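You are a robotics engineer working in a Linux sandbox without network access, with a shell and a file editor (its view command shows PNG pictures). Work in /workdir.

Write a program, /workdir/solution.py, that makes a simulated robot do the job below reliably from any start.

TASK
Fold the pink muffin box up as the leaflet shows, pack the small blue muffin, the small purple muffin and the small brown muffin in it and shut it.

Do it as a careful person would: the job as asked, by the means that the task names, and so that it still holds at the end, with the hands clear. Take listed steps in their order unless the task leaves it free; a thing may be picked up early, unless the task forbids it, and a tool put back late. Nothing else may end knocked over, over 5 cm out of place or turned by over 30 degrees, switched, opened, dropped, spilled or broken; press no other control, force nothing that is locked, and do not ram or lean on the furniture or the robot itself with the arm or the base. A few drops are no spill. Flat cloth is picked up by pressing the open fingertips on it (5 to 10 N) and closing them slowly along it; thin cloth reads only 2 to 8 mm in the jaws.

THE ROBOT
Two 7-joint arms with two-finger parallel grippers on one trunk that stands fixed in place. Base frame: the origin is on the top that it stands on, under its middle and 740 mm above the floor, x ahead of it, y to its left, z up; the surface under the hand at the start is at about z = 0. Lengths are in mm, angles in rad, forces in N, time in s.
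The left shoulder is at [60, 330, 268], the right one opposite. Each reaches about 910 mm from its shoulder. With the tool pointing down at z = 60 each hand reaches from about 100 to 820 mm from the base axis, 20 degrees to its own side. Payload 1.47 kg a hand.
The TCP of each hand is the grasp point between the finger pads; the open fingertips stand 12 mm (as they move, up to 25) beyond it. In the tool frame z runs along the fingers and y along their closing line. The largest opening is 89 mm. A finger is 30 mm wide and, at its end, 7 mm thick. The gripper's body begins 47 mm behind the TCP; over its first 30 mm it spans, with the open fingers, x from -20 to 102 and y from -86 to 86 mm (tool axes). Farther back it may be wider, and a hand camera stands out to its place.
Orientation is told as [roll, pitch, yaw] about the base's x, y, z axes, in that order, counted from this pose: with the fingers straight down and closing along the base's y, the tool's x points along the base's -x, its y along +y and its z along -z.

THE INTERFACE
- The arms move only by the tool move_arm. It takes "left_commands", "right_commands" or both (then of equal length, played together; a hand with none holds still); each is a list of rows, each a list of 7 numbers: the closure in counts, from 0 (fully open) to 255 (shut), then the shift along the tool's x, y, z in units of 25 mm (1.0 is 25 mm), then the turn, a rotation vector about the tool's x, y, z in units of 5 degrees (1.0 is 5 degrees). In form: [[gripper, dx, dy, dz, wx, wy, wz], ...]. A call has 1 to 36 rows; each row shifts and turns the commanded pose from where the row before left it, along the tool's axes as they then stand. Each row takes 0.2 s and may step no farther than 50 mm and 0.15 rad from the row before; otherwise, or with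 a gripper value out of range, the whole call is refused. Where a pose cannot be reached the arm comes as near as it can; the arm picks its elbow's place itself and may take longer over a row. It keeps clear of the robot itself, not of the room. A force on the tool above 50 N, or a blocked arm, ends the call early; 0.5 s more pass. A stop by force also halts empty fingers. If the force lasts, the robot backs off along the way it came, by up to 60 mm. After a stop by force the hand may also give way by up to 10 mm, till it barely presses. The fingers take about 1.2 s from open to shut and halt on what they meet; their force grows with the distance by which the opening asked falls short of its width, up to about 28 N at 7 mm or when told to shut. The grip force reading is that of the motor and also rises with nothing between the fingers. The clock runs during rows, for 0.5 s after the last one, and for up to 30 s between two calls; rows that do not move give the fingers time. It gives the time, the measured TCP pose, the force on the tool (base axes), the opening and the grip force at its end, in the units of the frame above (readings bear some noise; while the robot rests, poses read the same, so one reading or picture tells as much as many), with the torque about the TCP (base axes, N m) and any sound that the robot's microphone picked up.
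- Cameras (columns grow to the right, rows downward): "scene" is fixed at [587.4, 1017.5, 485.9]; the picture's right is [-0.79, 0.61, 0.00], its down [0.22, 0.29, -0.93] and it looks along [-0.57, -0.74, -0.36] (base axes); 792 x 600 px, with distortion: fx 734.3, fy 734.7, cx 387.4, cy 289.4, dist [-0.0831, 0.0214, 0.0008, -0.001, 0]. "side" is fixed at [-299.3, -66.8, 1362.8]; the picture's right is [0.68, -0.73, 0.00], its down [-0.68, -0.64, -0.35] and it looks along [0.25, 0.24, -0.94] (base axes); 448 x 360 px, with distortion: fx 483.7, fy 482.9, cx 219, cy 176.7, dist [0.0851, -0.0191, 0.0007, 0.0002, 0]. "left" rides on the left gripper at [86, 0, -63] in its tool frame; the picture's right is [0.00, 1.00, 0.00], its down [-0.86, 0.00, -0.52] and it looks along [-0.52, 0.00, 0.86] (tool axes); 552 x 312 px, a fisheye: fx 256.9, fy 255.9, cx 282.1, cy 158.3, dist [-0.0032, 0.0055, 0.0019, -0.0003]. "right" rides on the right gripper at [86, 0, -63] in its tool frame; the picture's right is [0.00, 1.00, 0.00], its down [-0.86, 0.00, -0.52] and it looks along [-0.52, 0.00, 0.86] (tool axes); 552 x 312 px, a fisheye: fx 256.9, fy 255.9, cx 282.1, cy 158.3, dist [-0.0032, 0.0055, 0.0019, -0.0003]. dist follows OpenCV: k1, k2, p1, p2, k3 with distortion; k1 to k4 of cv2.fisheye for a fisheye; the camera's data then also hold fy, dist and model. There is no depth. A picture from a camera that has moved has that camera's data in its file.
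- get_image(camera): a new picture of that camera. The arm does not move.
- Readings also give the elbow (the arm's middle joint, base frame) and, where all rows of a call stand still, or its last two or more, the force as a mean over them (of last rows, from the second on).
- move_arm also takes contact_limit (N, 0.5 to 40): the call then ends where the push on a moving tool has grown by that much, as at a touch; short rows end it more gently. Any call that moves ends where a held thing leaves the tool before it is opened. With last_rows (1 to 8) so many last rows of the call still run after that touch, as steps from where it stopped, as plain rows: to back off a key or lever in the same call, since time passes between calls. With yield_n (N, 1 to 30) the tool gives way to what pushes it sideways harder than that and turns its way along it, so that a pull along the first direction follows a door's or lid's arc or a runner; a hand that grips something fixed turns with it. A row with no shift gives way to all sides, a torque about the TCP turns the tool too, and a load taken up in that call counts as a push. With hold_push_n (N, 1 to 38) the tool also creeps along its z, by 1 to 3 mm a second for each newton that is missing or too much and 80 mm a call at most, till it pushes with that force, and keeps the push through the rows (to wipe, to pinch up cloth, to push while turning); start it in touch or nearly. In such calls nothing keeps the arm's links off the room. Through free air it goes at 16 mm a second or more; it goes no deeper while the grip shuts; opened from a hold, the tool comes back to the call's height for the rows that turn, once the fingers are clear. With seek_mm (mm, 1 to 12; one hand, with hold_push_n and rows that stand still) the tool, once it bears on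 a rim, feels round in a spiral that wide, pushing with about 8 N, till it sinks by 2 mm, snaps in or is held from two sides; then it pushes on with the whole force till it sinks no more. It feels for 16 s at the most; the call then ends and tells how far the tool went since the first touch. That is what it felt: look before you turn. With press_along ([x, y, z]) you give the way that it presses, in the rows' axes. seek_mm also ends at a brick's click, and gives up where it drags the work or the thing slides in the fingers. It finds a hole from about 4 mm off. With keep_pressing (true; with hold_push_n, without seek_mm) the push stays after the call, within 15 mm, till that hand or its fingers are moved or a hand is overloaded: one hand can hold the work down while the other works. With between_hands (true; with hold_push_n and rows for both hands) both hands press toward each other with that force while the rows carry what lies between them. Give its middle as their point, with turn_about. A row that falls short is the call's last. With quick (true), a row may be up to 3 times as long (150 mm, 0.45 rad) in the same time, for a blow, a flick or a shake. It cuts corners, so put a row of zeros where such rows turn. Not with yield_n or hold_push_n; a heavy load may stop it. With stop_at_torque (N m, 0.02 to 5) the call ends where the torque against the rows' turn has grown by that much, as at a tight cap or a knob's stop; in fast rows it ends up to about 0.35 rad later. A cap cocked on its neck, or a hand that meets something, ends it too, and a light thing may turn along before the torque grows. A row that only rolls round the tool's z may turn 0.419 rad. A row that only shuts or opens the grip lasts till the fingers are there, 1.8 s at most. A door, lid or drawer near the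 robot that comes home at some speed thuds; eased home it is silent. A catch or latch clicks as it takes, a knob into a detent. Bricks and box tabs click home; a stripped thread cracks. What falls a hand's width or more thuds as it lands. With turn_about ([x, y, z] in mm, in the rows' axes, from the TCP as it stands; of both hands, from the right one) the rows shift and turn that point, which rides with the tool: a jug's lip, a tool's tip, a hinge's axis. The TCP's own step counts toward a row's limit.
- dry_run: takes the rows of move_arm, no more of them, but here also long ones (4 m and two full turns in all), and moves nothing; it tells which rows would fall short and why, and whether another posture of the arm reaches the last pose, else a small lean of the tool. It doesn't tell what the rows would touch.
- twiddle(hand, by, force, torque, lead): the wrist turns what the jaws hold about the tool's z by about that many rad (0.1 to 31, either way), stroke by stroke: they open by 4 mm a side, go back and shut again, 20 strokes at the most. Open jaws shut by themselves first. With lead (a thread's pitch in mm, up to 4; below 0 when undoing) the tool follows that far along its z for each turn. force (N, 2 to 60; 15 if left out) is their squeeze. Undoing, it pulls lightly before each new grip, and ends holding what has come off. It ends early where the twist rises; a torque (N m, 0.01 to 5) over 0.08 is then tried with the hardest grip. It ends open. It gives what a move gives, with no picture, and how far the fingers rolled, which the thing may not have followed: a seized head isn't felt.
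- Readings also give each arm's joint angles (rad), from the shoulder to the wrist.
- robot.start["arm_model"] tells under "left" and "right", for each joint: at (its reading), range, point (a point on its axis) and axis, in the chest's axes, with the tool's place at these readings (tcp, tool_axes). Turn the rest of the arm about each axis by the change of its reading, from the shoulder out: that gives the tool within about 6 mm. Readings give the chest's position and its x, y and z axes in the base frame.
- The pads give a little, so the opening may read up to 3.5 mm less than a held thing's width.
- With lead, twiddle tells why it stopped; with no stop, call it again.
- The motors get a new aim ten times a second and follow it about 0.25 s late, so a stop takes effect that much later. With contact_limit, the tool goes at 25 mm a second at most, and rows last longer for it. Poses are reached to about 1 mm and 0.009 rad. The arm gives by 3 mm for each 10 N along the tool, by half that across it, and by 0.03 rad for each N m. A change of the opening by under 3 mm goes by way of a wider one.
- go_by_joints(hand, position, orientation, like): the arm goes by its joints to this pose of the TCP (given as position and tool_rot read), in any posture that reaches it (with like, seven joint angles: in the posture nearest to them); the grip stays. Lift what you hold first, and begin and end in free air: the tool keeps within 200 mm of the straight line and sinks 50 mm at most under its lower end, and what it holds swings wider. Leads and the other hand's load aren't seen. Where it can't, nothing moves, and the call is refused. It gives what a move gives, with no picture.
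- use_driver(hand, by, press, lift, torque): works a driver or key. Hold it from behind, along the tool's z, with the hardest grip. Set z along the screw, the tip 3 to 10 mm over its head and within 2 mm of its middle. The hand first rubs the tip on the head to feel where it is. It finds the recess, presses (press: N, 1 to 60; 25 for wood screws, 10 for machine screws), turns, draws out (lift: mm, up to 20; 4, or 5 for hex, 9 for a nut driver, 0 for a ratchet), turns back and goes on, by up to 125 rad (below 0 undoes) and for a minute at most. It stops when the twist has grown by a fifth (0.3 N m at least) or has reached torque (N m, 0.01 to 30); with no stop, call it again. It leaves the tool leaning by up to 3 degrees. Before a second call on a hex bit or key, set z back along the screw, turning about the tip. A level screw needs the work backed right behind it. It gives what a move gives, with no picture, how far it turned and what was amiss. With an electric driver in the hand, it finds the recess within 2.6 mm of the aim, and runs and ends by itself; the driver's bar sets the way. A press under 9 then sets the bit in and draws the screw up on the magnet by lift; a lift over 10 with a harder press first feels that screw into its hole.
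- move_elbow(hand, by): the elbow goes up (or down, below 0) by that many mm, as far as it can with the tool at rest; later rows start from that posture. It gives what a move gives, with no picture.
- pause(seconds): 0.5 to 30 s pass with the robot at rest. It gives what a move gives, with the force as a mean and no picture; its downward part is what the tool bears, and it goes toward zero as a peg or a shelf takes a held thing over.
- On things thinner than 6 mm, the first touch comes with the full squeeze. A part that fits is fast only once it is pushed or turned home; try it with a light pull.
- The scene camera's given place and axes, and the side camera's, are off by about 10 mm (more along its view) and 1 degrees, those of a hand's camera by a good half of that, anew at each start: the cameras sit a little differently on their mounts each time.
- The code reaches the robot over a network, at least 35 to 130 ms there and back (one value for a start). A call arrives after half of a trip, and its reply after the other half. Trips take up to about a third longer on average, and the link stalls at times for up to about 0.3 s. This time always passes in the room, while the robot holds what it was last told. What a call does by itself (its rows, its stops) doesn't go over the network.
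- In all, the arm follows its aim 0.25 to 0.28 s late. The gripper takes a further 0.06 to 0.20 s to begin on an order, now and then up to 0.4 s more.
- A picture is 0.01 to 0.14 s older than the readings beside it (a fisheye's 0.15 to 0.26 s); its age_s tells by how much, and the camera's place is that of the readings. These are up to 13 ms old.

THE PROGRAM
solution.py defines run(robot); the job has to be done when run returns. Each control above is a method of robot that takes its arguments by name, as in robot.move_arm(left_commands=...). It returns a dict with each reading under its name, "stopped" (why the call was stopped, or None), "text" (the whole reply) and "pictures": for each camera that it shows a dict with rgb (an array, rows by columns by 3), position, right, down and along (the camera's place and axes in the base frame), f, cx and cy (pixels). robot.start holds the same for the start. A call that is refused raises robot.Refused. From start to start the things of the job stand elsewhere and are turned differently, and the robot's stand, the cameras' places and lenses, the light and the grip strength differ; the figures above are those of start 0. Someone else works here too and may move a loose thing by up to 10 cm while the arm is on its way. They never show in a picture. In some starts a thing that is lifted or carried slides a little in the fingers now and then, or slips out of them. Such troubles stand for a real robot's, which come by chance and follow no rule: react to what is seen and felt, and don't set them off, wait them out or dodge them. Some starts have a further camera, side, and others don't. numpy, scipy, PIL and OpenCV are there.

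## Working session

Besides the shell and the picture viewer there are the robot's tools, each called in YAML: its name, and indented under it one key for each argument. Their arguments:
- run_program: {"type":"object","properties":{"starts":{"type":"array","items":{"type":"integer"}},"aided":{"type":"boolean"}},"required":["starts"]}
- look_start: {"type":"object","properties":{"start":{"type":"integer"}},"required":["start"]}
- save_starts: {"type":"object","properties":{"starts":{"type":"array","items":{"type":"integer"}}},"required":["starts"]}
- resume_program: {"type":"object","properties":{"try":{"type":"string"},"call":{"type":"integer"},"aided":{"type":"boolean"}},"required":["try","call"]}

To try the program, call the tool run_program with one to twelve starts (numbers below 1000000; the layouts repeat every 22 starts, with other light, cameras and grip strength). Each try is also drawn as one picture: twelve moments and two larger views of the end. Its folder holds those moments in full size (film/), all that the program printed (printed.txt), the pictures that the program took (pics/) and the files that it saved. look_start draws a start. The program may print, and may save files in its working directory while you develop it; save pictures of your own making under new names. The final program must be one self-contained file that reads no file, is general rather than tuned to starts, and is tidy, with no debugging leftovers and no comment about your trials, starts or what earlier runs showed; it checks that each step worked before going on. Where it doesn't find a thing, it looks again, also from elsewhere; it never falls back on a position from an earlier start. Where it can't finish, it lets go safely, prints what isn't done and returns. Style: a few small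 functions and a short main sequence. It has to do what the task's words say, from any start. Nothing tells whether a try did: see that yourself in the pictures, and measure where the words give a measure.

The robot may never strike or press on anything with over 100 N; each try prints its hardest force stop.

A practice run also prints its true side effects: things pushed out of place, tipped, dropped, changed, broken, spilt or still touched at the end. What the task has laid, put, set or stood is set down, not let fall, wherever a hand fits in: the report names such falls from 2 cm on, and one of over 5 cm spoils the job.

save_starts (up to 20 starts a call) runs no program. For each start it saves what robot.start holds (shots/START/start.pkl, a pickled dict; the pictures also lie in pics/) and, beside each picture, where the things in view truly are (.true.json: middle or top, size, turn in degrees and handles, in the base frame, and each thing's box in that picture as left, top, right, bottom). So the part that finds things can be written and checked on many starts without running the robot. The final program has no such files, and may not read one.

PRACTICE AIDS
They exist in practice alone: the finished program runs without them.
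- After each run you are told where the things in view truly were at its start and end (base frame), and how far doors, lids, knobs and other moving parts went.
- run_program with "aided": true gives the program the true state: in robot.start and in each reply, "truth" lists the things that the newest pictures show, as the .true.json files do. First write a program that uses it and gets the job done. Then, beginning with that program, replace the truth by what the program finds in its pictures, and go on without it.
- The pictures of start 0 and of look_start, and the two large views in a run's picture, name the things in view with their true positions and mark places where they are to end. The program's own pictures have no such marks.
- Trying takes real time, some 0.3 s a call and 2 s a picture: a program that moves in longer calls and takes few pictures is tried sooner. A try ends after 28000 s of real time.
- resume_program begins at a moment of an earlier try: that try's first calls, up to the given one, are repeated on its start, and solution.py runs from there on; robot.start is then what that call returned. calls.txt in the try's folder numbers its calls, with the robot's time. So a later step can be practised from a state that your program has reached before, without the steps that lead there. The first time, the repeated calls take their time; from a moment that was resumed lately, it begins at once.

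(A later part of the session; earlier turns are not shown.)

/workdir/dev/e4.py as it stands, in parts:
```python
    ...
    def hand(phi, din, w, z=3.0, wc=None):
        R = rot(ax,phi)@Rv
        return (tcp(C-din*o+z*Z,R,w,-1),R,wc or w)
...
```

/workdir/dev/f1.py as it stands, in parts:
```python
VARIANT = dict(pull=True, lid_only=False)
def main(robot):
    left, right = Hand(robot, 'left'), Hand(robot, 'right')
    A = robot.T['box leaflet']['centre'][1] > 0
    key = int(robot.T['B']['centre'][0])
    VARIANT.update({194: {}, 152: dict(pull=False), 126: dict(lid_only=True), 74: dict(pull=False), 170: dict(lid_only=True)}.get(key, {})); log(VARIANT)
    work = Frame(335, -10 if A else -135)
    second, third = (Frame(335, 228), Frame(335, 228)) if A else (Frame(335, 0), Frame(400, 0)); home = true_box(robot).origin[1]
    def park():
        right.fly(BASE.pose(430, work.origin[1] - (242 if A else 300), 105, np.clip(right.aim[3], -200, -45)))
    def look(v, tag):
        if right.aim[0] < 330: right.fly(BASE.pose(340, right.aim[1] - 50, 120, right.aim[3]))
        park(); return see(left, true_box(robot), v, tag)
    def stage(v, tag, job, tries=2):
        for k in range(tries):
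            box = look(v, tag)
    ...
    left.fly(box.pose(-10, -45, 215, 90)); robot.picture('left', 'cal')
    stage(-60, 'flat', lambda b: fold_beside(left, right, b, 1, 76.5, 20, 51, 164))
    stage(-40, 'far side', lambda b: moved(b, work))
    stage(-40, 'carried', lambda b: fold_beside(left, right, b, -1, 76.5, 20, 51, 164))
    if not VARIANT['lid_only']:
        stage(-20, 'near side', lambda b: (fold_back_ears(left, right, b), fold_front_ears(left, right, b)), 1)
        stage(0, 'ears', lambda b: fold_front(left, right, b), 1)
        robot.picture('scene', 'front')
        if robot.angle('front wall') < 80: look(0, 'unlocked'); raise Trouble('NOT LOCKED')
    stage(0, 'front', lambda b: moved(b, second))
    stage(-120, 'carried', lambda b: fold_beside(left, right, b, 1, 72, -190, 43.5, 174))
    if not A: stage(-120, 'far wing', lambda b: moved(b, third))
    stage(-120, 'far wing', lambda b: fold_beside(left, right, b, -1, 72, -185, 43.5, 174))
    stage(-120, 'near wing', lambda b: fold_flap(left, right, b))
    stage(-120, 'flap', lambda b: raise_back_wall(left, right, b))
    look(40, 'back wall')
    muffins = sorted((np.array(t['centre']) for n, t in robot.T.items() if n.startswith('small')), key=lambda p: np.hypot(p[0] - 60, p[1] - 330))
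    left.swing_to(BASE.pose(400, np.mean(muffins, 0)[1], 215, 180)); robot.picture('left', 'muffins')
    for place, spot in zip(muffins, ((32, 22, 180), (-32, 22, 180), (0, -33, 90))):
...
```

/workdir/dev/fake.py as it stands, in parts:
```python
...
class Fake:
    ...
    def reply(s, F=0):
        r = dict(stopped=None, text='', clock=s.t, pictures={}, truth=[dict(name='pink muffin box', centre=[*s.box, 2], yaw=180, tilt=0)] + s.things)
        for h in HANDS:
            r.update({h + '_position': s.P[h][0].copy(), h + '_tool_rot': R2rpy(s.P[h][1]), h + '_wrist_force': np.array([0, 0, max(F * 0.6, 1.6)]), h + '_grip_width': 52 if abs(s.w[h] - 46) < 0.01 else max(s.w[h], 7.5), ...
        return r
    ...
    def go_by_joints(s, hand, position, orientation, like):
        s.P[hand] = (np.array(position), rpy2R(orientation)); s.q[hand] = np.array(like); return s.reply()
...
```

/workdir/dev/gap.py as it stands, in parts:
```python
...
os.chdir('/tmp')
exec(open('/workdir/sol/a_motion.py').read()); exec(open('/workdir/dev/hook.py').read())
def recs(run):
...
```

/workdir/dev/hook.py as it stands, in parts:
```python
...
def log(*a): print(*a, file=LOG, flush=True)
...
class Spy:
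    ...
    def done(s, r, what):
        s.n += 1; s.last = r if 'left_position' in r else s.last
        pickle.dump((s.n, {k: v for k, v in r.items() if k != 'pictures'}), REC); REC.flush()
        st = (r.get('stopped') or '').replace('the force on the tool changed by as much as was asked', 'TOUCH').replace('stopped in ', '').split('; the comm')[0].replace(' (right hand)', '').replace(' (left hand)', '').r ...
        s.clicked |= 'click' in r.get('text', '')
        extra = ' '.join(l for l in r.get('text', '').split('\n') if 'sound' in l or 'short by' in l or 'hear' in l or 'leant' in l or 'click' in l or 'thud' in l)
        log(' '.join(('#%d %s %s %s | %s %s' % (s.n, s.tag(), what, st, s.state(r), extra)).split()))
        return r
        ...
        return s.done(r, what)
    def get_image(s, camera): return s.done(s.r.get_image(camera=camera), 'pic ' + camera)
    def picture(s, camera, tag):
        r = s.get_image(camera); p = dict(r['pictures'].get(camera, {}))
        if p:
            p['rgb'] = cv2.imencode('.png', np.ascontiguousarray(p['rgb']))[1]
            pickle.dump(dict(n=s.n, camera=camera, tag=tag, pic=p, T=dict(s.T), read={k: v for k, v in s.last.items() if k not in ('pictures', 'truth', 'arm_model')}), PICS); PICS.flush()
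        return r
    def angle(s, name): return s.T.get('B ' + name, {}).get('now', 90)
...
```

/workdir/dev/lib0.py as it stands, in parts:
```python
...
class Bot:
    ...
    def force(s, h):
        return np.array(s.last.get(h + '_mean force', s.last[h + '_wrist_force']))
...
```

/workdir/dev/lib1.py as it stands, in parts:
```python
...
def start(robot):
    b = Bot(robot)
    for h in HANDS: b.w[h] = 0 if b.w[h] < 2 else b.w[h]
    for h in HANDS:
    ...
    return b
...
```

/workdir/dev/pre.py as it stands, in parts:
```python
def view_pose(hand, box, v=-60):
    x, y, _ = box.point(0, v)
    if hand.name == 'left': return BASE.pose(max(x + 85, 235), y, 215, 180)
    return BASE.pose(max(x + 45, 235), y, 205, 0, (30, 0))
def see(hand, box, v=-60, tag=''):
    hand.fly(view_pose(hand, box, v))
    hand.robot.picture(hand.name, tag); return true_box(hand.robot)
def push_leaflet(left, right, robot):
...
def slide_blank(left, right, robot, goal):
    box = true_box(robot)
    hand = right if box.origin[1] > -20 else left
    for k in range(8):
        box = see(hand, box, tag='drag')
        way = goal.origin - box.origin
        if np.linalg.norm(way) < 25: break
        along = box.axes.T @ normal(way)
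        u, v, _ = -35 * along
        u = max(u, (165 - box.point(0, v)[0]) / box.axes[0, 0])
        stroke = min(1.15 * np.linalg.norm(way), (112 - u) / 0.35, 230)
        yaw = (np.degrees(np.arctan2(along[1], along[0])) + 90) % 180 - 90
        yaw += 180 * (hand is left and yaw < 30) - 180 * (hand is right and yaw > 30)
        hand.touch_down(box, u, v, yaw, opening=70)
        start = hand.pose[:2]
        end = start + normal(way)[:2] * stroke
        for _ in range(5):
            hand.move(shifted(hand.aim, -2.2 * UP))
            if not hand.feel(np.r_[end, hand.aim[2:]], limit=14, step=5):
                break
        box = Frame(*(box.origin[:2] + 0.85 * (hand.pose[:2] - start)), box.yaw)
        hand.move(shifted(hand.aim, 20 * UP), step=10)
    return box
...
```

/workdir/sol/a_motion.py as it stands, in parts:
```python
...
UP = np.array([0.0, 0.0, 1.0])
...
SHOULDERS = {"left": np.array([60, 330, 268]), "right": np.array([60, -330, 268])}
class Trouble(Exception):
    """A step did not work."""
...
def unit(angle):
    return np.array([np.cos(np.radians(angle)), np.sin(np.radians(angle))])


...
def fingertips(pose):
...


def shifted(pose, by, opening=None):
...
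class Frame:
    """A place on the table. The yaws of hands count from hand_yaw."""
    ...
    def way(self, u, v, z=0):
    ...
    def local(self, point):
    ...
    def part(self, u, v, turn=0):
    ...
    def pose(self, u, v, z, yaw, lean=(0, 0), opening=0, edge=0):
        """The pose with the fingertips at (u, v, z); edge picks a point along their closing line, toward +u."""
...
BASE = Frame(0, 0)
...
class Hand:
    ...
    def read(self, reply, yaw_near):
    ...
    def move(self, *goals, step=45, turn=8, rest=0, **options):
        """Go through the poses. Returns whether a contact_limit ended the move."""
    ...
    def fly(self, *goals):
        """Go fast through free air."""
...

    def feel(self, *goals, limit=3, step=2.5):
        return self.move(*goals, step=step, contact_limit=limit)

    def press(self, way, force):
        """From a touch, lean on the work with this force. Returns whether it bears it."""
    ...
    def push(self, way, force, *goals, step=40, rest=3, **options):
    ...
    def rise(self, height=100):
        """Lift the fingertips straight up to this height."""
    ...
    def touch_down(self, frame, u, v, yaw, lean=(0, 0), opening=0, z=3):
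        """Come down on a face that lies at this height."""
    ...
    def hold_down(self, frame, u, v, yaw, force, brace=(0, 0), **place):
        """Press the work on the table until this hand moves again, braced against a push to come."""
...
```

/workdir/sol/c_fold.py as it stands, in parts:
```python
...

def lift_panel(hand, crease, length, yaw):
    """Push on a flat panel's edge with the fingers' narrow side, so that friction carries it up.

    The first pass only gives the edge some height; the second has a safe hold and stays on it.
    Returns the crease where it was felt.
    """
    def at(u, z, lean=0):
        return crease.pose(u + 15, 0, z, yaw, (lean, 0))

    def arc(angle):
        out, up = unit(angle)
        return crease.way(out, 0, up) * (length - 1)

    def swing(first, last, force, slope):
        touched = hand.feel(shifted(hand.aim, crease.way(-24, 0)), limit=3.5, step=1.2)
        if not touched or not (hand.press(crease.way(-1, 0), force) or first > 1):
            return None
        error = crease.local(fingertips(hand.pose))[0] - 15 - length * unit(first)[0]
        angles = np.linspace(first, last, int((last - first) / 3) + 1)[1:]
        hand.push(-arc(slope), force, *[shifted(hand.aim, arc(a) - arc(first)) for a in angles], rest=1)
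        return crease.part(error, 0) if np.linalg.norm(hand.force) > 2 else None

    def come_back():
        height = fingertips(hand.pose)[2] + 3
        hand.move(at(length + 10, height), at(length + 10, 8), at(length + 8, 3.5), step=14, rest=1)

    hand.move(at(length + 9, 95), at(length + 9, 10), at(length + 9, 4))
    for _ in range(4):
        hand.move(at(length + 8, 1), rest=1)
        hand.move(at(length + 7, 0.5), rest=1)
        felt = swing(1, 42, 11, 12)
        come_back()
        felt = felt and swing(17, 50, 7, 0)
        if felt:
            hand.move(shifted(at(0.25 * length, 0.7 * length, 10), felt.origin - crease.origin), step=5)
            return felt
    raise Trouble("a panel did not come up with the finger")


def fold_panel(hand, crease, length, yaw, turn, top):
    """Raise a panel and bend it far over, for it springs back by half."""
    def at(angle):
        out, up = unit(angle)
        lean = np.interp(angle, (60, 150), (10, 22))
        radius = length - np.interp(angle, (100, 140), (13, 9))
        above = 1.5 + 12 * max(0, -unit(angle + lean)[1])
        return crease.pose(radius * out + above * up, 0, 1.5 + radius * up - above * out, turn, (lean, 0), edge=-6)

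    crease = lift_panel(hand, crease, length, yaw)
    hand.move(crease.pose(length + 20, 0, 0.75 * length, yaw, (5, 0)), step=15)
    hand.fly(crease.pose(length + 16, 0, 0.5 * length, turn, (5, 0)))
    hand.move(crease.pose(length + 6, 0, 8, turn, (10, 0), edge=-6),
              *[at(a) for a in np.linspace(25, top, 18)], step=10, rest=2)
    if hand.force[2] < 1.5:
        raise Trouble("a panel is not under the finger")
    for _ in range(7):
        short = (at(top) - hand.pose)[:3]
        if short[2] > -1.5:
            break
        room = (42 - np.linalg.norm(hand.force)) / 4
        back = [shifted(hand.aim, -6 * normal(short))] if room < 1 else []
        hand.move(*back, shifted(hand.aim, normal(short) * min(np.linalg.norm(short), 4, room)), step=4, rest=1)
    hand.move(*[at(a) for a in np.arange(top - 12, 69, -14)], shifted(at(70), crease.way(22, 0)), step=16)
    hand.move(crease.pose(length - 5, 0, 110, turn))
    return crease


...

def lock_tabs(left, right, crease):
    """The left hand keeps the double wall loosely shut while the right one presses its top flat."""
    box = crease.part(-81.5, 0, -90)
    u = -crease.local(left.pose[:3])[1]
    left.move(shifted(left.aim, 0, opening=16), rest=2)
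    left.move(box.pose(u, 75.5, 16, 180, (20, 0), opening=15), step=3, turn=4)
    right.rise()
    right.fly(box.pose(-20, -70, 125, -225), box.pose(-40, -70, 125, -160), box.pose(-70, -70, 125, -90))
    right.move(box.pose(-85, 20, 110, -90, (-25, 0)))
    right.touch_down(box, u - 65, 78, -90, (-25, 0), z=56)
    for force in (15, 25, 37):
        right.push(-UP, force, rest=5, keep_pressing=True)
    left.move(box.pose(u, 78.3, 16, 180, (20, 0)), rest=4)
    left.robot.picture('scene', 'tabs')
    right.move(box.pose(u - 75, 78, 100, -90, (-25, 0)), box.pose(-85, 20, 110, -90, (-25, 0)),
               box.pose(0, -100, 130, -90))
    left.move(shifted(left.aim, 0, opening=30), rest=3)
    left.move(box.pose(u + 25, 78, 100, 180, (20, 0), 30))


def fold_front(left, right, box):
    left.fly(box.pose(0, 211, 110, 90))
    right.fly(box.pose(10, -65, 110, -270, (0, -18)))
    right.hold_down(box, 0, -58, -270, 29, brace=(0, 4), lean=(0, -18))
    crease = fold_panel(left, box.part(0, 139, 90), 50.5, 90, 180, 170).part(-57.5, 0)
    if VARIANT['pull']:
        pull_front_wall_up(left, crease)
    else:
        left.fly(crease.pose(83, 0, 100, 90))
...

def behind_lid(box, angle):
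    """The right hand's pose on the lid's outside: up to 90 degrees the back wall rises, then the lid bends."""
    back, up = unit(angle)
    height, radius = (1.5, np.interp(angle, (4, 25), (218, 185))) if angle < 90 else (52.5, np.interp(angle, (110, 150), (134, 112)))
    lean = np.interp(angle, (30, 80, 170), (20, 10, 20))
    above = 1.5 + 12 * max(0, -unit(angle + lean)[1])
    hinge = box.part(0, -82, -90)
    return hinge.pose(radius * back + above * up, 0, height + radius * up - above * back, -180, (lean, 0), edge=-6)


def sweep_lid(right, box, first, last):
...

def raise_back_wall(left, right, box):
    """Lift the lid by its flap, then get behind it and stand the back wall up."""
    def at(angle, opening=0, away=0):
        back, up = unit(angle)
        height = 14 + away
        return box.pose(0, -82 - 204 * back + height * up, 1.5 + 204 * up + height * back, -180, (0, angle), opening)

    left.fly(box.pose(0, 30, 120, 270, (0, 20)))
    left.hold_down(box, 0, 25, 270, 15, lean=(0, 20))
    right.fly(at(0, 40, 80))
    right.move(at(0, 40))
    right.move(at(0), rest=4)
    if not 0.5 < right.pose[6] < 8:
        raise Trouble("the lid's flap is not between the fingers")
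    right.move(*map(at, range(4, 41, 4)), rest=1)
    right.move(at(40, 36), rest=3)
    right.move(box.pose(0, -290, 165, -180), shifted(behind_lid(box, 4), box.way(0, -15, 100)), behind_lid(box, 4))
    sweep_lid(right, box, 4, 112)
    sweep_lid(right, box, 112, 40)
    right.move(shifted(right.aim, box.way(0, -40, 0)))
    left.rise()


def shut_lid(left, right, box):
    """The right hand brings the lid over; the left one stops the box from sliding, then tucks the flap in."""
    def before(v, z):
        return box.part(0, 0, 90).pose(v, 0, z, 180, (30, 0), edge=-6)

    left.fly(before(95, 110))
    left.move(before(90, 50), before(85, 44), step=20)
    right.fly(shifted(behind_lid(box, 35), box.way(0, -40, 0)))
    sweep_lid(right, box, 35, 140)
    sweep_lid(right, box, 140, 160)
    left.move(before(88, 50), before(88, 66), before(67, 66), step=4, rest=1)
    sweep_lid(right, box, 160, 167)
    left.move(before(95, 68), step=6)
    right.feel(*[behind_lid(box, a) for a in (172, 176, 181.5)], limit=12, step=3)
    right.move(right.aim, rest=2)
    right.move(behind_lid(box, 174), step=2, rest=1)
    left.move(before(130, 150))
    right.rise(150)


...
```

```bash
cd /workdir; python3 - <<'E'
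import re
def sub(path, a, b):
    s=open(path).read(); assert a in s, (path, a[:60]); open(path,'w').write(s.replace(a,b,1))
def body(path, name, new):
    s=open(path).read(); m=re.search(r'^def %s\(.*?(?=^def |^# ---|\Z)'%name, s, re.S|re.M); open(path,'w').write(s[:m.start()]+new.strip('\n')+'\n\n\n'+s[m.end():])
A='sol/a_motion.py'; C='sol/c_fold.py'
sub(A,'''    def feel(self''','''    def straighten(self):
        """The elbow wanders sideways with time; bring it back over the line from shoulder to hand."""
        if abs(self.reply[self.name + "_joint angles"][2]) < 0.25:
            return
        x, y, _ = self.pose[:3] - SHOULDERS[self.name]
        bearing, sign = np.degrees(np.arctan2(y, x)), 1 if self.name == "left" else -1
        like = np.radians([-sign * bearing, -10, 0, 130, 0, 60, sign * (self.pose[3] - bearing) - 180])
        try:
            self.read(self.robot.go_by_joints(hand=self.name, position=self.pose[:3].tolist(), like=like.tolist(),
                                              orientation=list(self.reply[self.name + "_tool_rot"])), self.pose[3])
        except self.robot.Refused:
            return
        self.aim, self.unsure = np.r_[self.pose[:6], self.aim[6]], True

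    def feel(self''')
body(C,'lift_panel','''
def lift_panel(hand, crease, length, yaw):
    """Push on a flat panel's edge with the fingers' narrow side, so that friction carries it up.

    The first pass only gives the edge some height; the second has a safe hold and stays on it.
    Returns the crease where it was felt.
    """
    def at(u, z, lean=0):
        return crease.pose(u + 15, 0, z, yaw, (lean, 0))

    def reach():
        return crease.local(fingertips(hand.pose))[0] - 15

    def arc(angle):
        out, up = unit(angle)
        return crease.way(out, 0, up) * (length - 1)

    def seat(z, force):
        for _ in range(4):
            if not hand.feel(at(length - 17, z), limit=3.5, step=1.2):
                return False
            if hand.press(crease.way(-1, 0), force) or z > 1:
                return True
            hand.move(at(reach() + 1.5, z), rest=1)
        return False

    def swing(first, last, force, slope):
        felt = crease.part(reach() - length * unit(first)[0], 0)
        angles = np.linspace(first, last, int((last - first) / 3) + 1)[1:]
        hand.push(-arc(slope), force, *[shifted(hand.aim, arc(a) - arc(first)) for a in angles], rest=1)
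        return felt if np.linalg.norm(hand.force) > 2 else None

    hand.move(at(length + 9, 95), at(length + 9, 10), at(length + 9, 4))
    for _ in range(5):
        hand.move(at(length + 8, 1), rest=1)
        hand.move(at(length + 7, 0.5), rest=1)
        lifted = seat(0.5, 11) and swing(1, 42, 11, 12)
        hand.move(at(length + 10, fingertips(hand.pose)[2] + 3), at(length + 10, 8), at(length + 8, 3.5), step=14, rest=1)
        felt = lifted and seat(3.5, 7) and swing(17, 50, 7, 0)
        if felt:
            hand.move(shifted(at(0.25 * length, 0.7 * length, 10), felt.origin - crease.origin), step=5)
            return felt
        hand.move(at(length + 10, fingertips(hand.pose)[2] + 3), at(length + 10, 4), step=14)
    raise Trouble("a panel did not come up with the finger")
''')
sub(C,"if hand.force[2] < 1.5:","if np.linalg.norm(hand.force) < 1.5:")
body(C,'lock_tabs','''
def lock_tabs(left, right, crease):
    """The right hand presses the wall's top flat; the left one pinches the tabs over their slots and lets them sink."""
    def astride(opening, z=16):
        return box.pose(u, 83 - max(opening, 9.4) / 2, z, 180, (20, 0), opening)

    box = crease.part(-81.5, 0, -90)
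    u = -crease.local(left.pose[:3])[1]
    left.move(shifted(left.aim, 0, opening=16), rest=2)
    left.move(astride(15), step=3, turn=4)
    right.rise()
    right.fly(box.pose(-20, -70, 125, -225), box.pose(-40, -70, 125, -160), box.pose(-70, -70, 125, -90))
    right.move(box.pose(-85, 20, 110, -90, (-25, 0)))
    right.touch_down(box, u - 65, 76, -90, (-25, 0), z=56)
    right.press(-UP, 30)
    right.push(-UP, 37, keep_pressing=True)
    for opening in VARIANT['pinch']:
        left.move(astride(opening), rest=3)
        left.move(astride(14), rest=3)
        if left.robot.clicked:
            break
    left.robot.picture('scene', 'tabs')
    right.move(box.pose(u - 75, 76, 100, -90, (-25, 0)), box.pose(-85, 20, 110, -90, (-25, 0)),
               box.pose(0, -100, 130, -90))
    left.move(box.pose(u, 72, 16, 180, (20, 0), 30), rest=3)
    left.move(box.pose(u + 10, 60, 45, 180, (20, 0), 80), rest=1)
    left.move(box.pose(u + 30, 70, 120, 180, (20, 0), 80))
''')
body(C,'behind_lid','''
def behind_lid(box, angle):
    """The right hand's pose on the lid's outside: up to 90 degrees the back wall rises, then the lid bends."""
    back, up = unit(angle)
    height, radius = (1.5, 182) if angle < 90 else (52.5, np.interp(angle, (110, 150), (131, 112)))
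    lean = np.interp(angle, (20, 80, 170), (40, 10, 20))
    above = 1.5 + 12 * max(0, -unit(angle + lean)[1])
    hinge = box.part(0, -82, -90)
    return hinge.pose(radius * back + above * up, 0, height + radius * up - above * back, -180, (lean, 0), edge=-6)
''')
body(C,'raise_back_wall','''
def get_behind_lid(right, box, angle):
    """Come down behind the lid's end and slide the fingers under it."""
    under = behind_lid(box, angle)
    right.fly(shifted(under, box.way(0, -60, 200 - under[2])))
    right.move(shifted(under, box.way(0, -60, 0)), under, step=30)


def raise_back_wall(left, right, box):
    """Lift the lid by its flap, then get behind it and stand the back wall up."""
    def at(angle, opening=0, away=0):
        back, up = unit(angle)
        height, lean = 14 + away, min(angle, 45)
        return box.pose(0, -82 - 205 * back + height * up, 1.5 + 205 * up + height * back, -180, (0, lean), opening)

    left.fly(box.pose(0, 30, 120, 270, (0, 20)))
    left.hold_down(box, 0, 25, 270, 15, lean=(0, 20))
    right.fly(at(0, 40, 80))
    right.move(at(0, 40))
    right.move(at(0), rest=4)
    if not 0.5 < right.pose[6] < 8:
        raise Trouble("the lid's flap is not between the fingers")
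    right.move(*map(at, range(4, 53, 4)), rest=1)
    right.move(at(52, 36), rest=3)
    right.fly(box.pose(0, -280, 200, -180))
    get_behind_lid(right, box, 5)
    sweep_lid(right, box, 5, 112)
    sweep_lid(right, box, 112, 40)
    right.move(shifted(right.aim, box.way(0, -55, 0)))
    right.rise(200)
    left.rise()
''')
body(C,'shut_lid','''
def shut_lid(left, right, box):
    """The right hand brings the lid over. The left one holds the front wall down, a ramp for the flap to slide in."""
    left.fly(box.pose(0, 80, 120, 180, (0, 30)))
    left.hold_down(box, 0, 74, 180, 14, lean=(0, 30), z=54.5)
    get_behind_lid(right, box, 25)
    sweep_lid(right, box, 25, 112)
    for first, last in ((112, 130), (130, 145), (145, 158), (158, 168)):
        sweep_lid(right, box, first, last)
    left.move(box.pose(0, 78, 64, 180, (0, 30)), box.pose(0, 110, 85, 180, (0, 30)), step=8)
    right.feel(*[behind_lid(box, a) for a in (172, 176, 182)], limit=12, step=3)
    right.move(right.aim, rest=2)
    right.move(behind_lid(box, 174), step=2, rest=1)
    left.move(box.pose(0, 130, 150, 180, (0, 30)))
    right.rise(150)
''')
P='dev/pre.py'
sub(P,"return BASE.pose(max(x + 85, 235), y, 215, 180)","return BASE.pose(max(x + 85, 235), max(y, -170), 215, 180)")
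sub(P,"    hand.fly(view_pose(hand, box, v))\n","    hand.fly(view_pose(hand, box, v)); hand.straighten()\n")
sub(P,"        u = max(u, (165","        if hand is left: v = max(v, -115 - box.origin[1])\n        u = max(u, (165")
H='dev/hook.py'
sub(H,"    def get_image(s, camera)","""    def go_by_joints(s, **kw):
        h = kw['hand']; q = np.degrees(s.last[h + '_joint angles']).round()
        try: r = s.r.go_by_joints(**kw)
        except s.Refused as e: log('REFUSED', e); raise
        return s.done(r, 'joints %s %s -> %s' % (h, q, np.degrees(r[h + '_joint angles']).round()))
    def get_image(s, camera)""")
F='dev/f1.py'
s=open(F).read()
s=s.replace("VARIANT = dict(pull=True, lid_only=False)","VARIANT = dict(pull=True, lid_only=False, wing=174, pinch=(7, 0, 0))")
s=re.sub(r"VARIANT.update\(.*?log\(VARIANT\)","VARIANT.update({152: dict(wing=160, pinch=(0, 0, 7)), 126: dict(wing=145), 138: dict(wing=130, pinch=(8, 6, 0)), 74: dict(wing=160), 170: dict(wing=145, pinch=(0, 0, 7)), 133: dict(wing=130), 161: dict(pinch=(8, 6, 0)), 122: dict(wing=152), 125: dict(wing=137), 162: dict(wing=167)}.get(key, {})); log(VARIANT)",s)
s=s.replace("    second, third = (Frame(335, 228), Frame(335, 228)) if A else (Frame(335, 0), Frame(400, 0))","    y2 = min(228, min(t['centre'][1] for n, t in robot.T.items() if n.startswith('small')) - 152, 228 if A else 0)\n    second, third = Frame(335, y2), Frame(335 if A else 400, y2)")
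s=s.replace("np.clip(right.aim[3], -200, -45)))","np.clip(right.aim[3], -200, -45))); right.straighten()")
s=s.replace("43.5, 174)","43.5, VARIANT['wing'])")
s=s.replace("        if robot.angle('front wall') < 80: look(0, 'unlocked'); raise Trouble('NOT LOCKED')\n","        log('LOCKED' if robot.clicked else 'NO CLICK')\n")
open(F,'w').write(s)
E
dev/mk f1; dev/chk 0 9 3 7 5 16 2 4
```

```text
== 0
time 522
  GAP 16 [ 429.2 -126.6  217.8    0. ] [ 430.  -142.   221.2    0. ] row 4 >> #47 carry L[413.1 -10.1 110.1] w50 |
  GAP 16 [ 427.9 -126.6  223.4    0. ] [ 430.  -142.   221.2    0. ] row 0 >> #54 see L[420. -50. 214.5] w8 |
  GAP 15 [323.3  14.   94.3   0. ] [338.5  13.   92.1   0. ] row 20 >> #182 seat R[465.7 13. 0. ] w8 row 1: TOU
  GAP 15 [323.3  14.   94.3   0. ] [338.6  13.1  95.3   0. ] row 21 >> #185 seat R[467.7 13.9 4.8] w8 row 1: TO
  GAP 15 [346.7  19.   94.3   0. ] [331.5  18.   92.1   0. ] row 19 >> #206 seat R[204.7 18. 0. ] w8 row 1: TOU
  GAP 15 [346.7  19.   94.3   0. ] [331.6  18.1  95.2   0. ] row 20 >> #209 seat R[204.1 19.1 4.2] w8 row 1: TO
  WARN right {'wall': -95} >> #256 get_behind_lid R[335. -99.7 180.8] 
  WARN right {'wall': -50} >> #257 get_behind_lid R[335. -39.7 11.6] w
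  WARN right {'wall': -5} >> #261 rise R[335. -54.3 200. ] w8 |
  WARN right {'wall': -14} >> #305 get_behind_lid R[335. -84. 180.1] w
== 9
time 522
  GAP 16 [ 429.2 -126.6  217.8    0. ] [ 430.  -142.   221.2    0. ] row 4 >> #47 carry L[413.1 -10.1 110.1] w50 |
  GAP 16 [ 427.9 -126.6  223.4    0. ] [ 430.  -142.   221.2    0. ] row 0 >> #54 see L[420. -50. 214.5] w8 |
  GAP 15 [323.3  14.   94.3   0. ] [338.5  13.   92.1   0. ] row 20 >> #182 seat R[465.7 13. 0. ] w8 row 1: TOU
  GAP 15 [323.3  14.   94.3   0. ] [338.6  13.1  95.3   0. ] row 21 >> #185 seat R[467.7 13.9 4.8] w8 row 1: TO
  GAP 15 [346.7  19.   94.3   0. ] [331.5  18.   92.1   0. ] row 19 >> #206 seat R[204.7 18. 0. ] w8 row 1: TOU
  GAP 15 [346.7  19.   94.3   0. ] [331.6  18.1  95.2   0. ] row 20 >> #209 seat R[204.1 19.1 4.2] w8 row 1: TO
  WARN right {'wall': -95} >> #256 get_behind_lid R[335. -99.7 180.8] 
  WARN right {'wall': -50} >> #257 get_behind_lid R[335. -39.7 11.6] w
  WARN right {'wall': -5} >> #261 rise R[335. -54.3 200. ] w8 |
  WARN right {'wall': -14} >> #305 get_behind_lid R[335. -84. 180.1] w
== 3
time 524
  GAP 15 [ 323.3 -214.    94.3    0. ] [ 338.5 -215.    92.1    0. ] row 19 >> #183 seat R[ 465.3 -215. 0. ] w8 row 1: 
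  GAP 15 [ 323.3 -214.    94.3    0. ] [ 338.7 -215.    95.2    0. ] row 22 >> #186 seat R[ 468.2 -214.7 4.3] w8 row 1:
  GAP 15 [ 411.7 -209.    94.3    0. ] [ 396.5 -210.    92.1    0. ] row 19 >> #216 seat R[ 269.7 -210. 0. ] w8 row 1: 
  GAP 15 [ 411.7 -209.    94.3    0. ] [ 396.6 -209.9   95.2    0. ] row 19 >> #219 seat R[ 269.9 -209.5 3.9] w8 row 1:
  WARN right {'joint4': -5, 'column': -4} >> #224 fold_panel R[ 352.9 -210. 12.4] w8 
  WARN right {'joint7': 0} >> #341 restore R[ 706. -176. 243.] w70 |
== 7
time 521
  GAP 15 [ 323.3 -216.    94.3    0. ] [ 338.5 -217.    92.1    0. ] row 19 >> #183 seat R[ 465.3 -217. 0. ] w8 row 1: 
  GAP 15 [ 323.3 -216.    94.3    0. ] [ 338.7 -217.    95.2    0. ] row 22 >> #186 seat R[ 468.2 -216.7 4.3] w8 row 1:
  GAP 15 [ 411.7 -211.    94.3    0. ] [ 396.5 -212.    92.1    0. ] row 19 >> #216 seat R[ 269.7 -212. 0. ] w8 row 1: 
  GAP 15 [ 411.7 -211.    94.3    0. ] [ 396.6 -211.9   95.2    0. ] row 19 >> #219 seat R[ 269.9 -211.5 3.9] w8 row 1:
  WARN right {'joint4': -5, 'column': -6} >> #224 fold_panel R[ 355. -212. 7.2] w8 |
== 5
time 521
  GAP 15 [ 323.3 -244.    94.3    0. ] [ 338.5 -245.    92.1    0. ] row 19 >> #183 seat R[ 465.3 -245. 0. ] w8 row 1: 
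  GAP 15 [ 323.3 -244.    94.3    0. ] [ 338.7 -245.    95.2    0. ] row 22 >> #186 seat R[ 468.2 -244.7 4.3] w8 row 1:
  WARN right {'joint7': -10} >> #188 lift_panel R[ 438.3 -244.8 31. ] w8
  WARN right {'joint7': -10} >> #189 fold_panel R[ 475.1 -245. 32.2] w8 
  GAP 15 [ 411.7 -239.    94.3    0. ] [ 396.5 -240.    92.1    0. ] row 19 >> #216 seat R[ 269.7 -240. 0. ] w8 row 1: 
  GAP 15 [ 411.7 -239.    94.3    0. ] [ 396.6 -239.9   95.2    0. ] row 19 >> #219 seat R[ 270. -239.6 3.9] w8 row 1: 
  WARN right {'joint4': -5, 'column': -10} >> #222 fold_panel R[ 263.2 -240. 32.2] w8 
  WARN right {'joint4': -5, 'column': -9} >> #223 fold_panel R[ 267.2 -240. 21.3] w8 
  WARN right {'joint4': -8, 'column': -21} >> #224 fold_panel R[ 341.5 -240. 25.7] w8 
  WARN right {'joint4': -6, 'column': -12} >> #225 fold_panel R[ 286.9 -240. 28. ] w8 
  WARN left {'pole': -18} >> #278 swing_to L[ 69. 122. 120.1] w82 |
  WARN left {'joint4': -3, 'pole': -9} >> #281 pick_muffin L[ 69.1 122. 16.9] w52 
  WARN left {'joint4': -2, 'pole': -9} >> #282 pick_muffin L[ 69.1 122. 101.9] w52
  WARN left {'pole': -2} >> #283 swing_to L[432.1 -8. 105.9] w52 |
== 16
time 523
  GAP 15 [ 323.3 -234.    94.3    0. ] [ 338.5 -235.    92.1    0. ] row 19 >> #183 seat R[ 465.3 -235. 0. ] w8 row 1: 
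  GAP 15 [ 323.3 -234.    94.3    0. ] [ 338.7 -235.    95.2    0. ] row 22 >> #186 seat R[ 468.2 -234.7 4.3] w8 row 1:
  WARN right {'joint7': -9} >> #188 lift_panel R[ 438.3 -234.8 31. ] w8
  WARN right {'joint7': -9} >> #189 fold_panel R[ 475.1 -235. 32.2] w8 
  GAP 15 [ 411.7 -229.    94.3    0. ] [ 396.5 -230.    92.1    0. ] row 19 >> #216 seat R[ 269.7 -230. 0. ] w8 row 1: 
  GAP 15 [ 411.7 -229.    94.3    0. ] [ 396.6 -229.9   95.2    0. ] row 19 >> #219 seat R[ 270. -229.6 3.9] w8 row 1: 
  WARN right {'joint4': -4, 'column': -5} >> #222 fold_panel R[ 263.2 -230. 32.2] w8 
  WARN right {'joint4': -4, 'column': -4} >> #223 fold_panel R[ 267.1 -230. 21.3] w8 
  WARN right {'joint4': -7, 'column': -16} >> #224 fold_panel R[ 351. -230. 16.3] w8 |
  WARN right {'joint4': -5, 'column': -7} >> #225 fold_panel R[ 286.9 -230. 28. ] w8 
== 2
time 520
  GAP 16 [ 429.2 -126.6  217.8    0. ] [ 430.  -142.   221.2    0. ] row 4 >> #47 carry L[413.1 -10.1 110.1] w50 |
  GAP 16 [ 427.9 -126.6  223.4    0. ] [ 430.  -142.   221.2    0. ] row 0 >> #54 see L[420. -50. 214.5] w8 |
  GAP 15 [323.3  14.   94.3   0. ] [338.5  13.   92.1   0. ] row 20 >> #182 seat R[465.7 13. 0. ] w8 row 1: TOU
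  GAP 15 [323.3  14.   94.3   0. ] [338.6  13.1  95.3   0. ] row 21 >> #185 seat R[467.7 13.9 4.8] w8 row 1: TO
  GAP 15 [346.7  19.   94.3   0. ] [331.5  18.   92.1   0. ] row 19 >> #206 seat R[204.7 18. 0. ] w8 row 1: TOU
  GAP 15 [346.7  19.   94.3   0. ] [331.6  18.1  95.2   0. ] row 20 >> #209 seat R[204.1 19.1 4.2] w8 row 1: TO
  WARN right {'wall': -95} >> #256 get_behind_lid R[335. -99.7 180.8] 
  WARN right {'wall': -50} >> #257 get_behind_lid R[335. -39.7 11.6] w
  WARN right {'wall': -5} >> #261 rise R[335. -54.3 200. ] w8 |
  WARN right {'wall': -14} >> #305 get_behind_lid R[335. -84. 180.1] w
== 4
time 521
  GAP 16 [ 429.2 -126.6  217.8    0. ] [ 430.  -142.   221.2    0. ] row 4 >> #47 carry L[413.1 -10.1 110.1] w50 |
  GAP 16 [ 427.9 -126.6  223.4    0. ] [ 430.  -142.   221.2    0. ] row 0 >> #54 see L[420. -50. 214.5] w8 |
  GAP 15 [323.3  14.   94.3   0. ] [338.5  13.   92.1   0. ] row 20 >> #182 seat R[465.7 13. 0. ] w8 row 1: TOU
  GAP 15 [323.3  14.   94.3   0. ] [338.6  13.1  95.3   0. ] row 21 >> #185 seat R[467.7 13.9 4.8] w8 row 1: TO
  GAP 15 [346.7  19.   94.3   0. ] [331.5  18.   92.1   0. ] row 19 >> #206 seat R[204.7 18. 0. ] w8 row 1: TOU
  GAP 15 [346.7  19.   94.3   0. ] [331.6  18.1  95.2   0. ] row 20 >> #209 seat R[204.1 19.1 4.2] w8 row 1: TO
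  WARN right {'wall': -95} >> #256 get_behind_lid R[335. -99.7 180.8] 
  WARN right {'wall': -50} >> #257 get_behind_lid R[335. -39.7 11.6] w
  WARN right {'wall': -5} >> #261 rise R[335. -54.3 200. ] w8 |
  WARN right {'wall': -14} >> #305 get_behind_lid R[335. -84. 180.1] w
```

```bash
cd /workdir; cat > dev/ed.py <<'E'
import re
def sub(path, a, b):
    s=open(path).read(); assert a in s, (path, a[:60]); open(path,'w').write(s.replace(a,b,1))
def body(path, name, new):
    s=open(path).read(); m=re.search(r'^def %s\(.*?(?=^def |^# ---|^class |\Z)'%name, s, re.S|re.M); open(path,'w').write(s[:m.start()]+new.strip('\n')+'\n\n\n'+s[m.end():])
A='/workdir/sol/a_motion.py'; B='/workdir/sol/b_vision.py'; C='/workdir/sol/c_fold.py'; D='/workdir/sol/d_main.py'; P='/workdir/dev/pre.py'; H='/workdir/dev/hook.py'; F='/workdir/dev/f1.py'
E
python3 - <<'E'
import sys; sys.path.insert(0,'/workdir/dev')
from ed import *
body(C,'get_behind_lid','''
def get_behind_lid(right, box, angle):
    """Come down behind the lid's end and slide the fingers under it."""
    under = behind_lid(box, angle)
    right.fly(box.pose(0, -310, 170, -180))
    right.move(shifted(under, box.way(0, -45, 0)), under, step=30)
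''')
sub(C,"(40, 10, 20))","(32, 10, 20))")
sub(C,"    right.fly(box.pose(0, -280, 200, -180))\n","    right.move(box.pose(0, -250, 195, -180, (0, 15), 36))\n")
sub(C,"""    right.move(shifted(right.aim, box.way(0, -55, 0)))
    right.rise(200)
""","""    right.move(box.pose(0, -280, 125, -180, (0, 10)), box.pose(0, -300, 170, -180))
""")
sub(F,"- 152, 228 if A else 0)","- 130)")
sub(F,"Frame(335 if A else 400, y2)","Frame(np.clip(200 + np.sqrt(max(0, 235 ** 2 - (y2 + 120) ** 2)), 335, 405), y2)")
E
dev/mk f1; dev/chk 0 3 5 16 15| grep -v "GAP 1[56]"
```

```text
== 0
time 521
== 3
time 524
  WARN right {'joint7': 0} >> #340 restore R[ 706. -176. 243.] w70 |
== 5
time 520
  WARN right {'joint4': -5, 'column': -5} >> #224 fold_panel R[ 346.4 -218. 25.7] w8 
  WARN left {'pole': -18} >> #277 swing_to L[ 69. 122. 120.1] w82 |
  WARN left {'joint4': -3, 'pole': -9} >> #280 pick_muffin L[ 69.1 122. 16.9] w52 
  WARN left {'joint4': -2, 'pole': -9} >> #281 pick_muffin L[ 69.1 122. 101.9] w52
  WARN left {'pole': 0} >> #282 swing_to L[437.1 14. 105.9] w52 |
== 16
time 522
  WARN right {'joint4': -4, 'column': -3} >> #224 fold_panel R[ 351.8 -208. 16.3] w8 
== 15
time 532
```

run_program:
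  starts: [0,6,1,9,3,12,5,7,16,2,4]
  aided: true

```text
start 0: the program ran to its end; ended at 767 s after 410 calls; force stops 0; side effects: none; picture: runs/050_start0/film.png
truly, at the start (base frame, mm): pink muffin box middle [194.0, 155.0, 2.0], turned 176.0 degrees; small blue muffin middle [206.0, 473.0, 21.0], turned -111.0 degrees; pink muffin box inside top [194.0, 153.0, 3.0], turned 176.0 degrees; small purple muffin middle [121.0, 497.0, 21.0], turned -41.0 degrees; small brown muffin middle [42.0, 537.0, 21.0], turned 29.0 degrees; box leaflet middle [417.0, 121.0, 133.0], turned -92.0 degrees; pink muffin box left back ear middle [289.0, 41.0, 2.0], turned to 0.0 degrees (shut 90.0, open 0.0); pink muffin box left side middle [296.0, 148.0, 2.0], turned to -0.0 degrees (shut 90.0, open 0.0); pink muffin box left lid wing middle [271.0, -64.0, 2.0], turned to 0.0 degrees (shut 90.0, open 0.0); pink muffin box back wall middle [187.0, 48.0, 2.0], turned to -0.0 degrees (shut 90.0, open 0.0); pink muffin box left front ear middle [303.0, 255.0, 2.0], turned to -0.0 degrees (shut 90.0, open 0.0); pink muffin box lid middle [180.0, -54.0, 2.0], turned to 0.0 degrees (shut 90.0, open 0.0); folded blue t-shirt middle [292.0, 871.0, 31.0], turned -89.0 degrees; long platter middle [123.0, 501.0, 6.0], turned 69.0 degrees; folded navy t-shirt middle [295.0, 875.0, 10.0], turned -91.0 degrees; pink muffin box front wall middle [202.0, 262.0, 2.0], turned to -0.0 degrees (shut 90.0, open 0.0)
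truly, at the end (base frame, mm): pink muffin box middle [225.0, 202.0, 2.0], turned -180.0 degrees; small blue muffin middle [194.0, 226.0, 20.0], turned -156.0 degrees; pink muffin box inside top [225.0, 200.0, 3.0], turned -180.0 degrees; small purple muffin middle [257.0, 224.0, 20.0], turned -111.0 degrees; small brown muffin middle [226.0, 169.0, 20.0], turned -157.0 degrees; box leaflet middle [427.0, 119.0, 133.0], turned -92.0 degrees; pink muffin box lid flap middle [225.0, -31.0, 145.0], turned to 77.9 degrees (shut 90.0, open 0.0); pink muffin box left lid wing middle [302.0, 28.0, 95.0], turned to 72.9 degrees (shut 90.0, open 0.0); pink muffin box lid middle [225.0, 19.0, 79.0], turned to 4.2 degrees (shut 90.0, open 0.0); pink muffin box left side middle [301.0, 202.0, 27.0], turned to 89.9 degrees (shut 90.0, open 0.0); pink muffin box left back ear middle [273.0, 125.0, 27.0], turned to 91.8 degrees (shut 90.0, open 0.0); pink muffin box right lid wing middle [153.0, 28.0, 96.0], turned to 92.3 degrees (shut 90.0, open 0.0); pink muffin box left front ear middle [272.0, 280.0, 27.0], turned to 89.6 degrees (shut 90.0, open 0.0); pink muffin box back wall middle [225.0, 99.0, 16.0], turned to 34.6 degrees (shut 90.0, open 0.0); pink muffin box wall top middle [225.0, 280.0, 53.0], turned to 88.1 degrees (shut 90.0, open 0.0); pink muffin box inner wall middle [225.0, 277.0, 28.0], turned to 91.1 degrees (shut 90.0, open 0.0)
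truly, parts that move: pink muffin box left back ear turns from 90 (shut) to 0 (open) degrees: 0 at the start, -74.3 to 170.4 on the way, 91.8 at the end; pink muffin box left side turns from 90 (shut) to 0 (open) degrees: -0 at the start, -0 to 159.9 on the way, 89.9 at the end; pink muffin box left lid wing turns from 90 (shut) to 0 (open) degrees: 0 at the start, 0 to 172 on the way, 72.9 at the end; pink muffin box back wall turns from 90 (shut) to 0 (open) degrees: -0 at the start, -2.7 to 36.7 on the way, 34.6 at the end; pink muffin box left front ear turns from 90 (shut) to 0 (open) degrees: -0 at the start, -74.3 to 170.3 on the way, 89.6 at the end; pink muffin box lid turns from 90 (shut) to 0 (open) degrees: 0 at the start, -1.6 to 19.1 on the way, 4.2 at the end; pink muffin box front wall turns from 90 (shut) to 0 (open) degrees: -0 at the start, -0.1 to 90.6 on the way, 89.4 at the end; pink muffin box lid flap turns from 90 (shut) to 0 (open) degrees: 0 at the start, 0 to 171.7 on the way, 77.9 at the end

start 6: the program ran to its end; ended at 219 s after 129 calls; force stops 0; side effects: none; picture: runs/050_start6/film.png
truly, at the start (base frame, mm): pink muffin box middle [152.0, 137.0, 2.0], turned -164.0 degrees; small blue muffin middle [105.0, 538.0, 21.0], turned 73.0 degrees; pink muffin box inside top [152.0, 136.0, 3.0], turned -164.0 degrees; small purple muffin middle [191.0, 520.0, 21.0], turned 143.0 degrees; small brown muffin middle [273.0, 487.0, 21.0], turned -147.0 degrees; box leaflet middle [423.0, 119.0, 133.0], turned -77.0 degrees; pink muffin box left back ear middle [279.0, 62.0, 2.0], turned to 0.0 degrees (shut 90.0, open 0.0); pink muffin box left lid wing middle [297.0, -42.0, 2.0], turned to 0.0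 degrees (shut 90.0, open 0.0); pink muffin box left side middle [250.0, 165.0, 2.0], turned to -0.0 degrees (shut 90.0, open 0.0); pink muffin box back wall middle [181.0, 34.0, 2.0], turned to -0.0 degrees (shut 90.0, open 0.0); folded blue t-shirt middle [292.0, 871.0, 31.0], turned -89.0 degrees; pink muffin box lid middle [208.0, -64.0, 2.0], turned to 0.0 degrees (shut 90.0, open 0.0); long platter middle [190.0, 516.0, 6.0], turned -107.0 degrees; folded navy t-shirt middle [295.0, 875.0, 10.0], turned -91.0 degrees; pink muffin box left front ear middle [221.0, 268.0, 2.0], turned to -0.0 degrees (shut 90.0, open 0.0); pink muffin box lid flap middle [235.0, -158.0, 2.0], turned to 0.0 degrees (shut 90.0, open 0.0)
truly, at the end (base frame, mm): pink muffin box middle [335.0, -10.0, 2.0], turned -178.0 degrees; small blue muffin middle [105.0, 538.0, 21.0], turned 73.0 degrees; pink muffin box inside top [335.0, -11.0, 3.0], turned -178.0 degrees; small purple muffin middle [191.0, 520.0, 21.0], turned 143.0 degrees; small brown muffin middle [273.0, 487.0, 21.0], turned -147.0 degrees; pink muffin box right side middle [255.0, -12.0, 27.0], turned to 83.1 degrees (shut 90.0, open 0.0); pink muffin box right front ear middle [236.0, 90.0, 25.0], turned to -35.2 degrees (shut 90.0, open 0.0); pink muffin box right back ear middle [242.0, -114.0, 25.0], turned to -35.2 degrees (shut 90.0, open 0.0); pink muffin box inner wall middle [330.0, 155.0, 2.0], turned to -0.0 degrees (shut 90.0, open 0.0); pink muffin box wall top middle [331.0, 126.0, 2.0], turned to -0.0 degrees (shut 90.0, open 0.0); pink muffin box left front ear middle [427.0, 95.0, 26.0], turned to -35.3 degrees (shut 90.0, open 0.0); pink muffin box front wall middle [332.0, 98.0, 2.0], turned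 to 0.1 degrees (shut 90.0, open 0.0); pink muffin box back wall middle [338.0, -117.0, 2.0], turned to -0.0 degrees (shut 90.0, open 0.0); pink muffin box left side middle [412.0, -8.0, 27.0], turned to 87.1 degrees (shut 90.0, open 0.0); pink muffin box left back ear middle [432.0, -109.0, 26.0], turned to -35.3 degrees (shut 90.0, open 0.0); pink muffin box right lid wing middle [249.0, -225.0, 2.0], turned to 0.0 degrees (shut 90.0, open 0.0)
truly, parts that move: pink muffin box left back ear turns from 90 (shut) to 0 (open) degrees: 0 at the start, -74 to 0.2 on the way, -35.3 at the end; pink muffin box left lid wing turns from 90 (shut) to 0 (open) degrees: 0 at the start, 0 to 0 on the way, 0 at the end; pink muffin box left side turns from 90 (shut) to 0 (open) degrees: -0 at the start, -0 to 159.8 on the way, 87.1 at the end; pink muffin box back wall turns from 90 (shut) to 0 (open) degrees: -0 at the start, -0.1 to 0.1 on the way, -0 at the end; pink muffin box lid turns from 90 (shut) to 0 (open) degrees: 0 at the start, -0.1 to 0 on the way, -0.1 at the end; pink muffin box left front ear turns from 90 (shut) to 0 (open) degrees: -0 at the start, -74 to -0 on the way, -35.3 at the end; pink muffin box lid flap turns from 90 (shut) to 0 (open) degrees: 0 at the start, 0 to 0 on the way, 0 at the end; pink muffin box right back ear turns from 90 (shut) to 0 (open) degrees: 0 at the start, -74.8 to 0.1 on the way, -35.2 at the end

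start 1: the program ran to its end; ended at 757 s after 403 calls; force stops 1, the hardest at 61 N; side effects: none; picture: runs/050_start1/film.png
truly, at the start (base frame, mm): pink muffin box middle [126.0, 154.0, 2.0], turned 166.0 degrees; small blue muffin middle [213.0, 589.0, 21.0], turned 33.0 degrees; pink muffin box inside top [126.0, 153.0, 3.0], turned 166.0 degrees; small purple muffin middle [268.0, 519.0, 21.0], turned 103.0 degrees; small brown muffin middle [309.0, 441.0, 21.0], turned 173.0 degrees; box leaflet middle [396.0, 110.0, 133.0], turned -89.0 degrees; folded blue t-shirt middle [292.0, 871.0, 31.0], turned -89.0 degrees; pink muffin box left side middle [225.0, 130.0, 2.0], turned to -0.0 degrees (shut 90.0, open 0.0); pink muffin box left back ear middle [199.0, 26.0, 2.0], turned to 0.0 degrees (shut 90.0, open 0.0); folded navy t-shirt middle [295.0, 875.0, 10.0], turned -91.0 degrees; long platter middle [264.0, 517.0, 6.0], turned -147.0 degrees; pink muffin box left front ear middle [251.0, 234.0, 2.0], turned to -0.0 degrees (shut 90.0, open 0.0)
truly, at the end (base frame, mm): pink muffin box middle [206.0, 202.0, 2.0], turned -180.0 degrees; small blue muffin middle [207.0, 167.0, 20.0], turned -120.0 degrees; pink muffin box inside top [206.0, 200.0, 3.0], turned -180.0 degrees; small purple muffin middle [176.0, 227.0, 20.0], turned 58.0 degrees; small brown muffin middle [238.0, 225.0, 20.0], turned 149.0 degrees; box leaflet middle [407.0, 109.0, 133.0], turned -89.0 degrees; pink muffin box left lid wing middle [288.0, 59.0, 114.0], turned to 60.0 degrees (shut 90.0, open 0.0); pink muffin box lid flap middle [206.0, 26.0, 182.0], turned to 84.1 degrees (shut 90.0, open 0.0); pink muffin box lid middle [206.0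, 46.0, 103.0], turned to 18.7 degrees (shut 90.0, open 0.0); pink muffin box left side middle [283.0, 202.0, 27.0], turned to 89.3 degrees (shut 90.0, open 0.0); pink muffin box left back ear middle [254.0, 124.0, 27.0], turned to 90.4 degrees (shut 90.0, open 0.0); pink muffin box left front ear middle [253.0, 281.0, 27.0], turned to 89.6 degrees (shut 90.0, open 0.0); pink muffin box back wall middle [206.0, 102.0, 19.0], turned to 42.4 degrees (shut 90.0, open 0.0); pink muffin box wall top middle [206.0, 281.0, 53.0], turned to 85.2 degrees (shut 90.0, open 0.0); pink muffin box right lid wing middle [124.0, 59.0, 114.0], turned to 60.0 degrees (shut 90.0, open 0.0); pink muffin box inner wall middle [206.0, 277.0, 28.0], turned to 94.0 degrees (shut 90.0, open 0.0)
truly, parts that move: pink muffin box left side turns from 90 (shut) to 0 (open) degrees: -0 at the start, -0 to 159.9 on the way, 89.3 at the end; pink muffin box left back ear turns from 90 (shut) to 0 (open) degrees: 0 at the start, -74.4 to 169 on the way, 90.4 at the end; pink muffin box left front ear turns from 90 (shut) to 0 (open) degrees: -0 at the start, -74.5 to 169.7 on the way, 89.6 at the end; pink muffin box left lid wing turns from 90 (shut) to 0 (open) degrees: 0 at the start, 0 to 140.9 on the way, 60 at the end; pink muffin box back wall turns from 90 (shut) to 0 (open) degrees: -0 at the start, -2.7 to 90.6 on the way, 42.4 at the end; pink muffin box lid turns from 90 (shut) to 0 (open) degrees: 0 at the start, -2.8 to 42 on the way, 18.7 at the end; pink muffin box front wall turns from 90 (shut) to 0 (open) degrees: -0 at the start, -0.1 to 90.5 on the way, 89.5 at the end; pink muffin box wall top turns from 90 (shut) to 0 (open) degrees: -0 at the start, -0.3 to 90.2 on the way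, 85.2 at the end

start 9: the program ran to its end; ended at 778 s after 414 calls; force stops 0; side effects: none; picture: runs/050_start9/film.png
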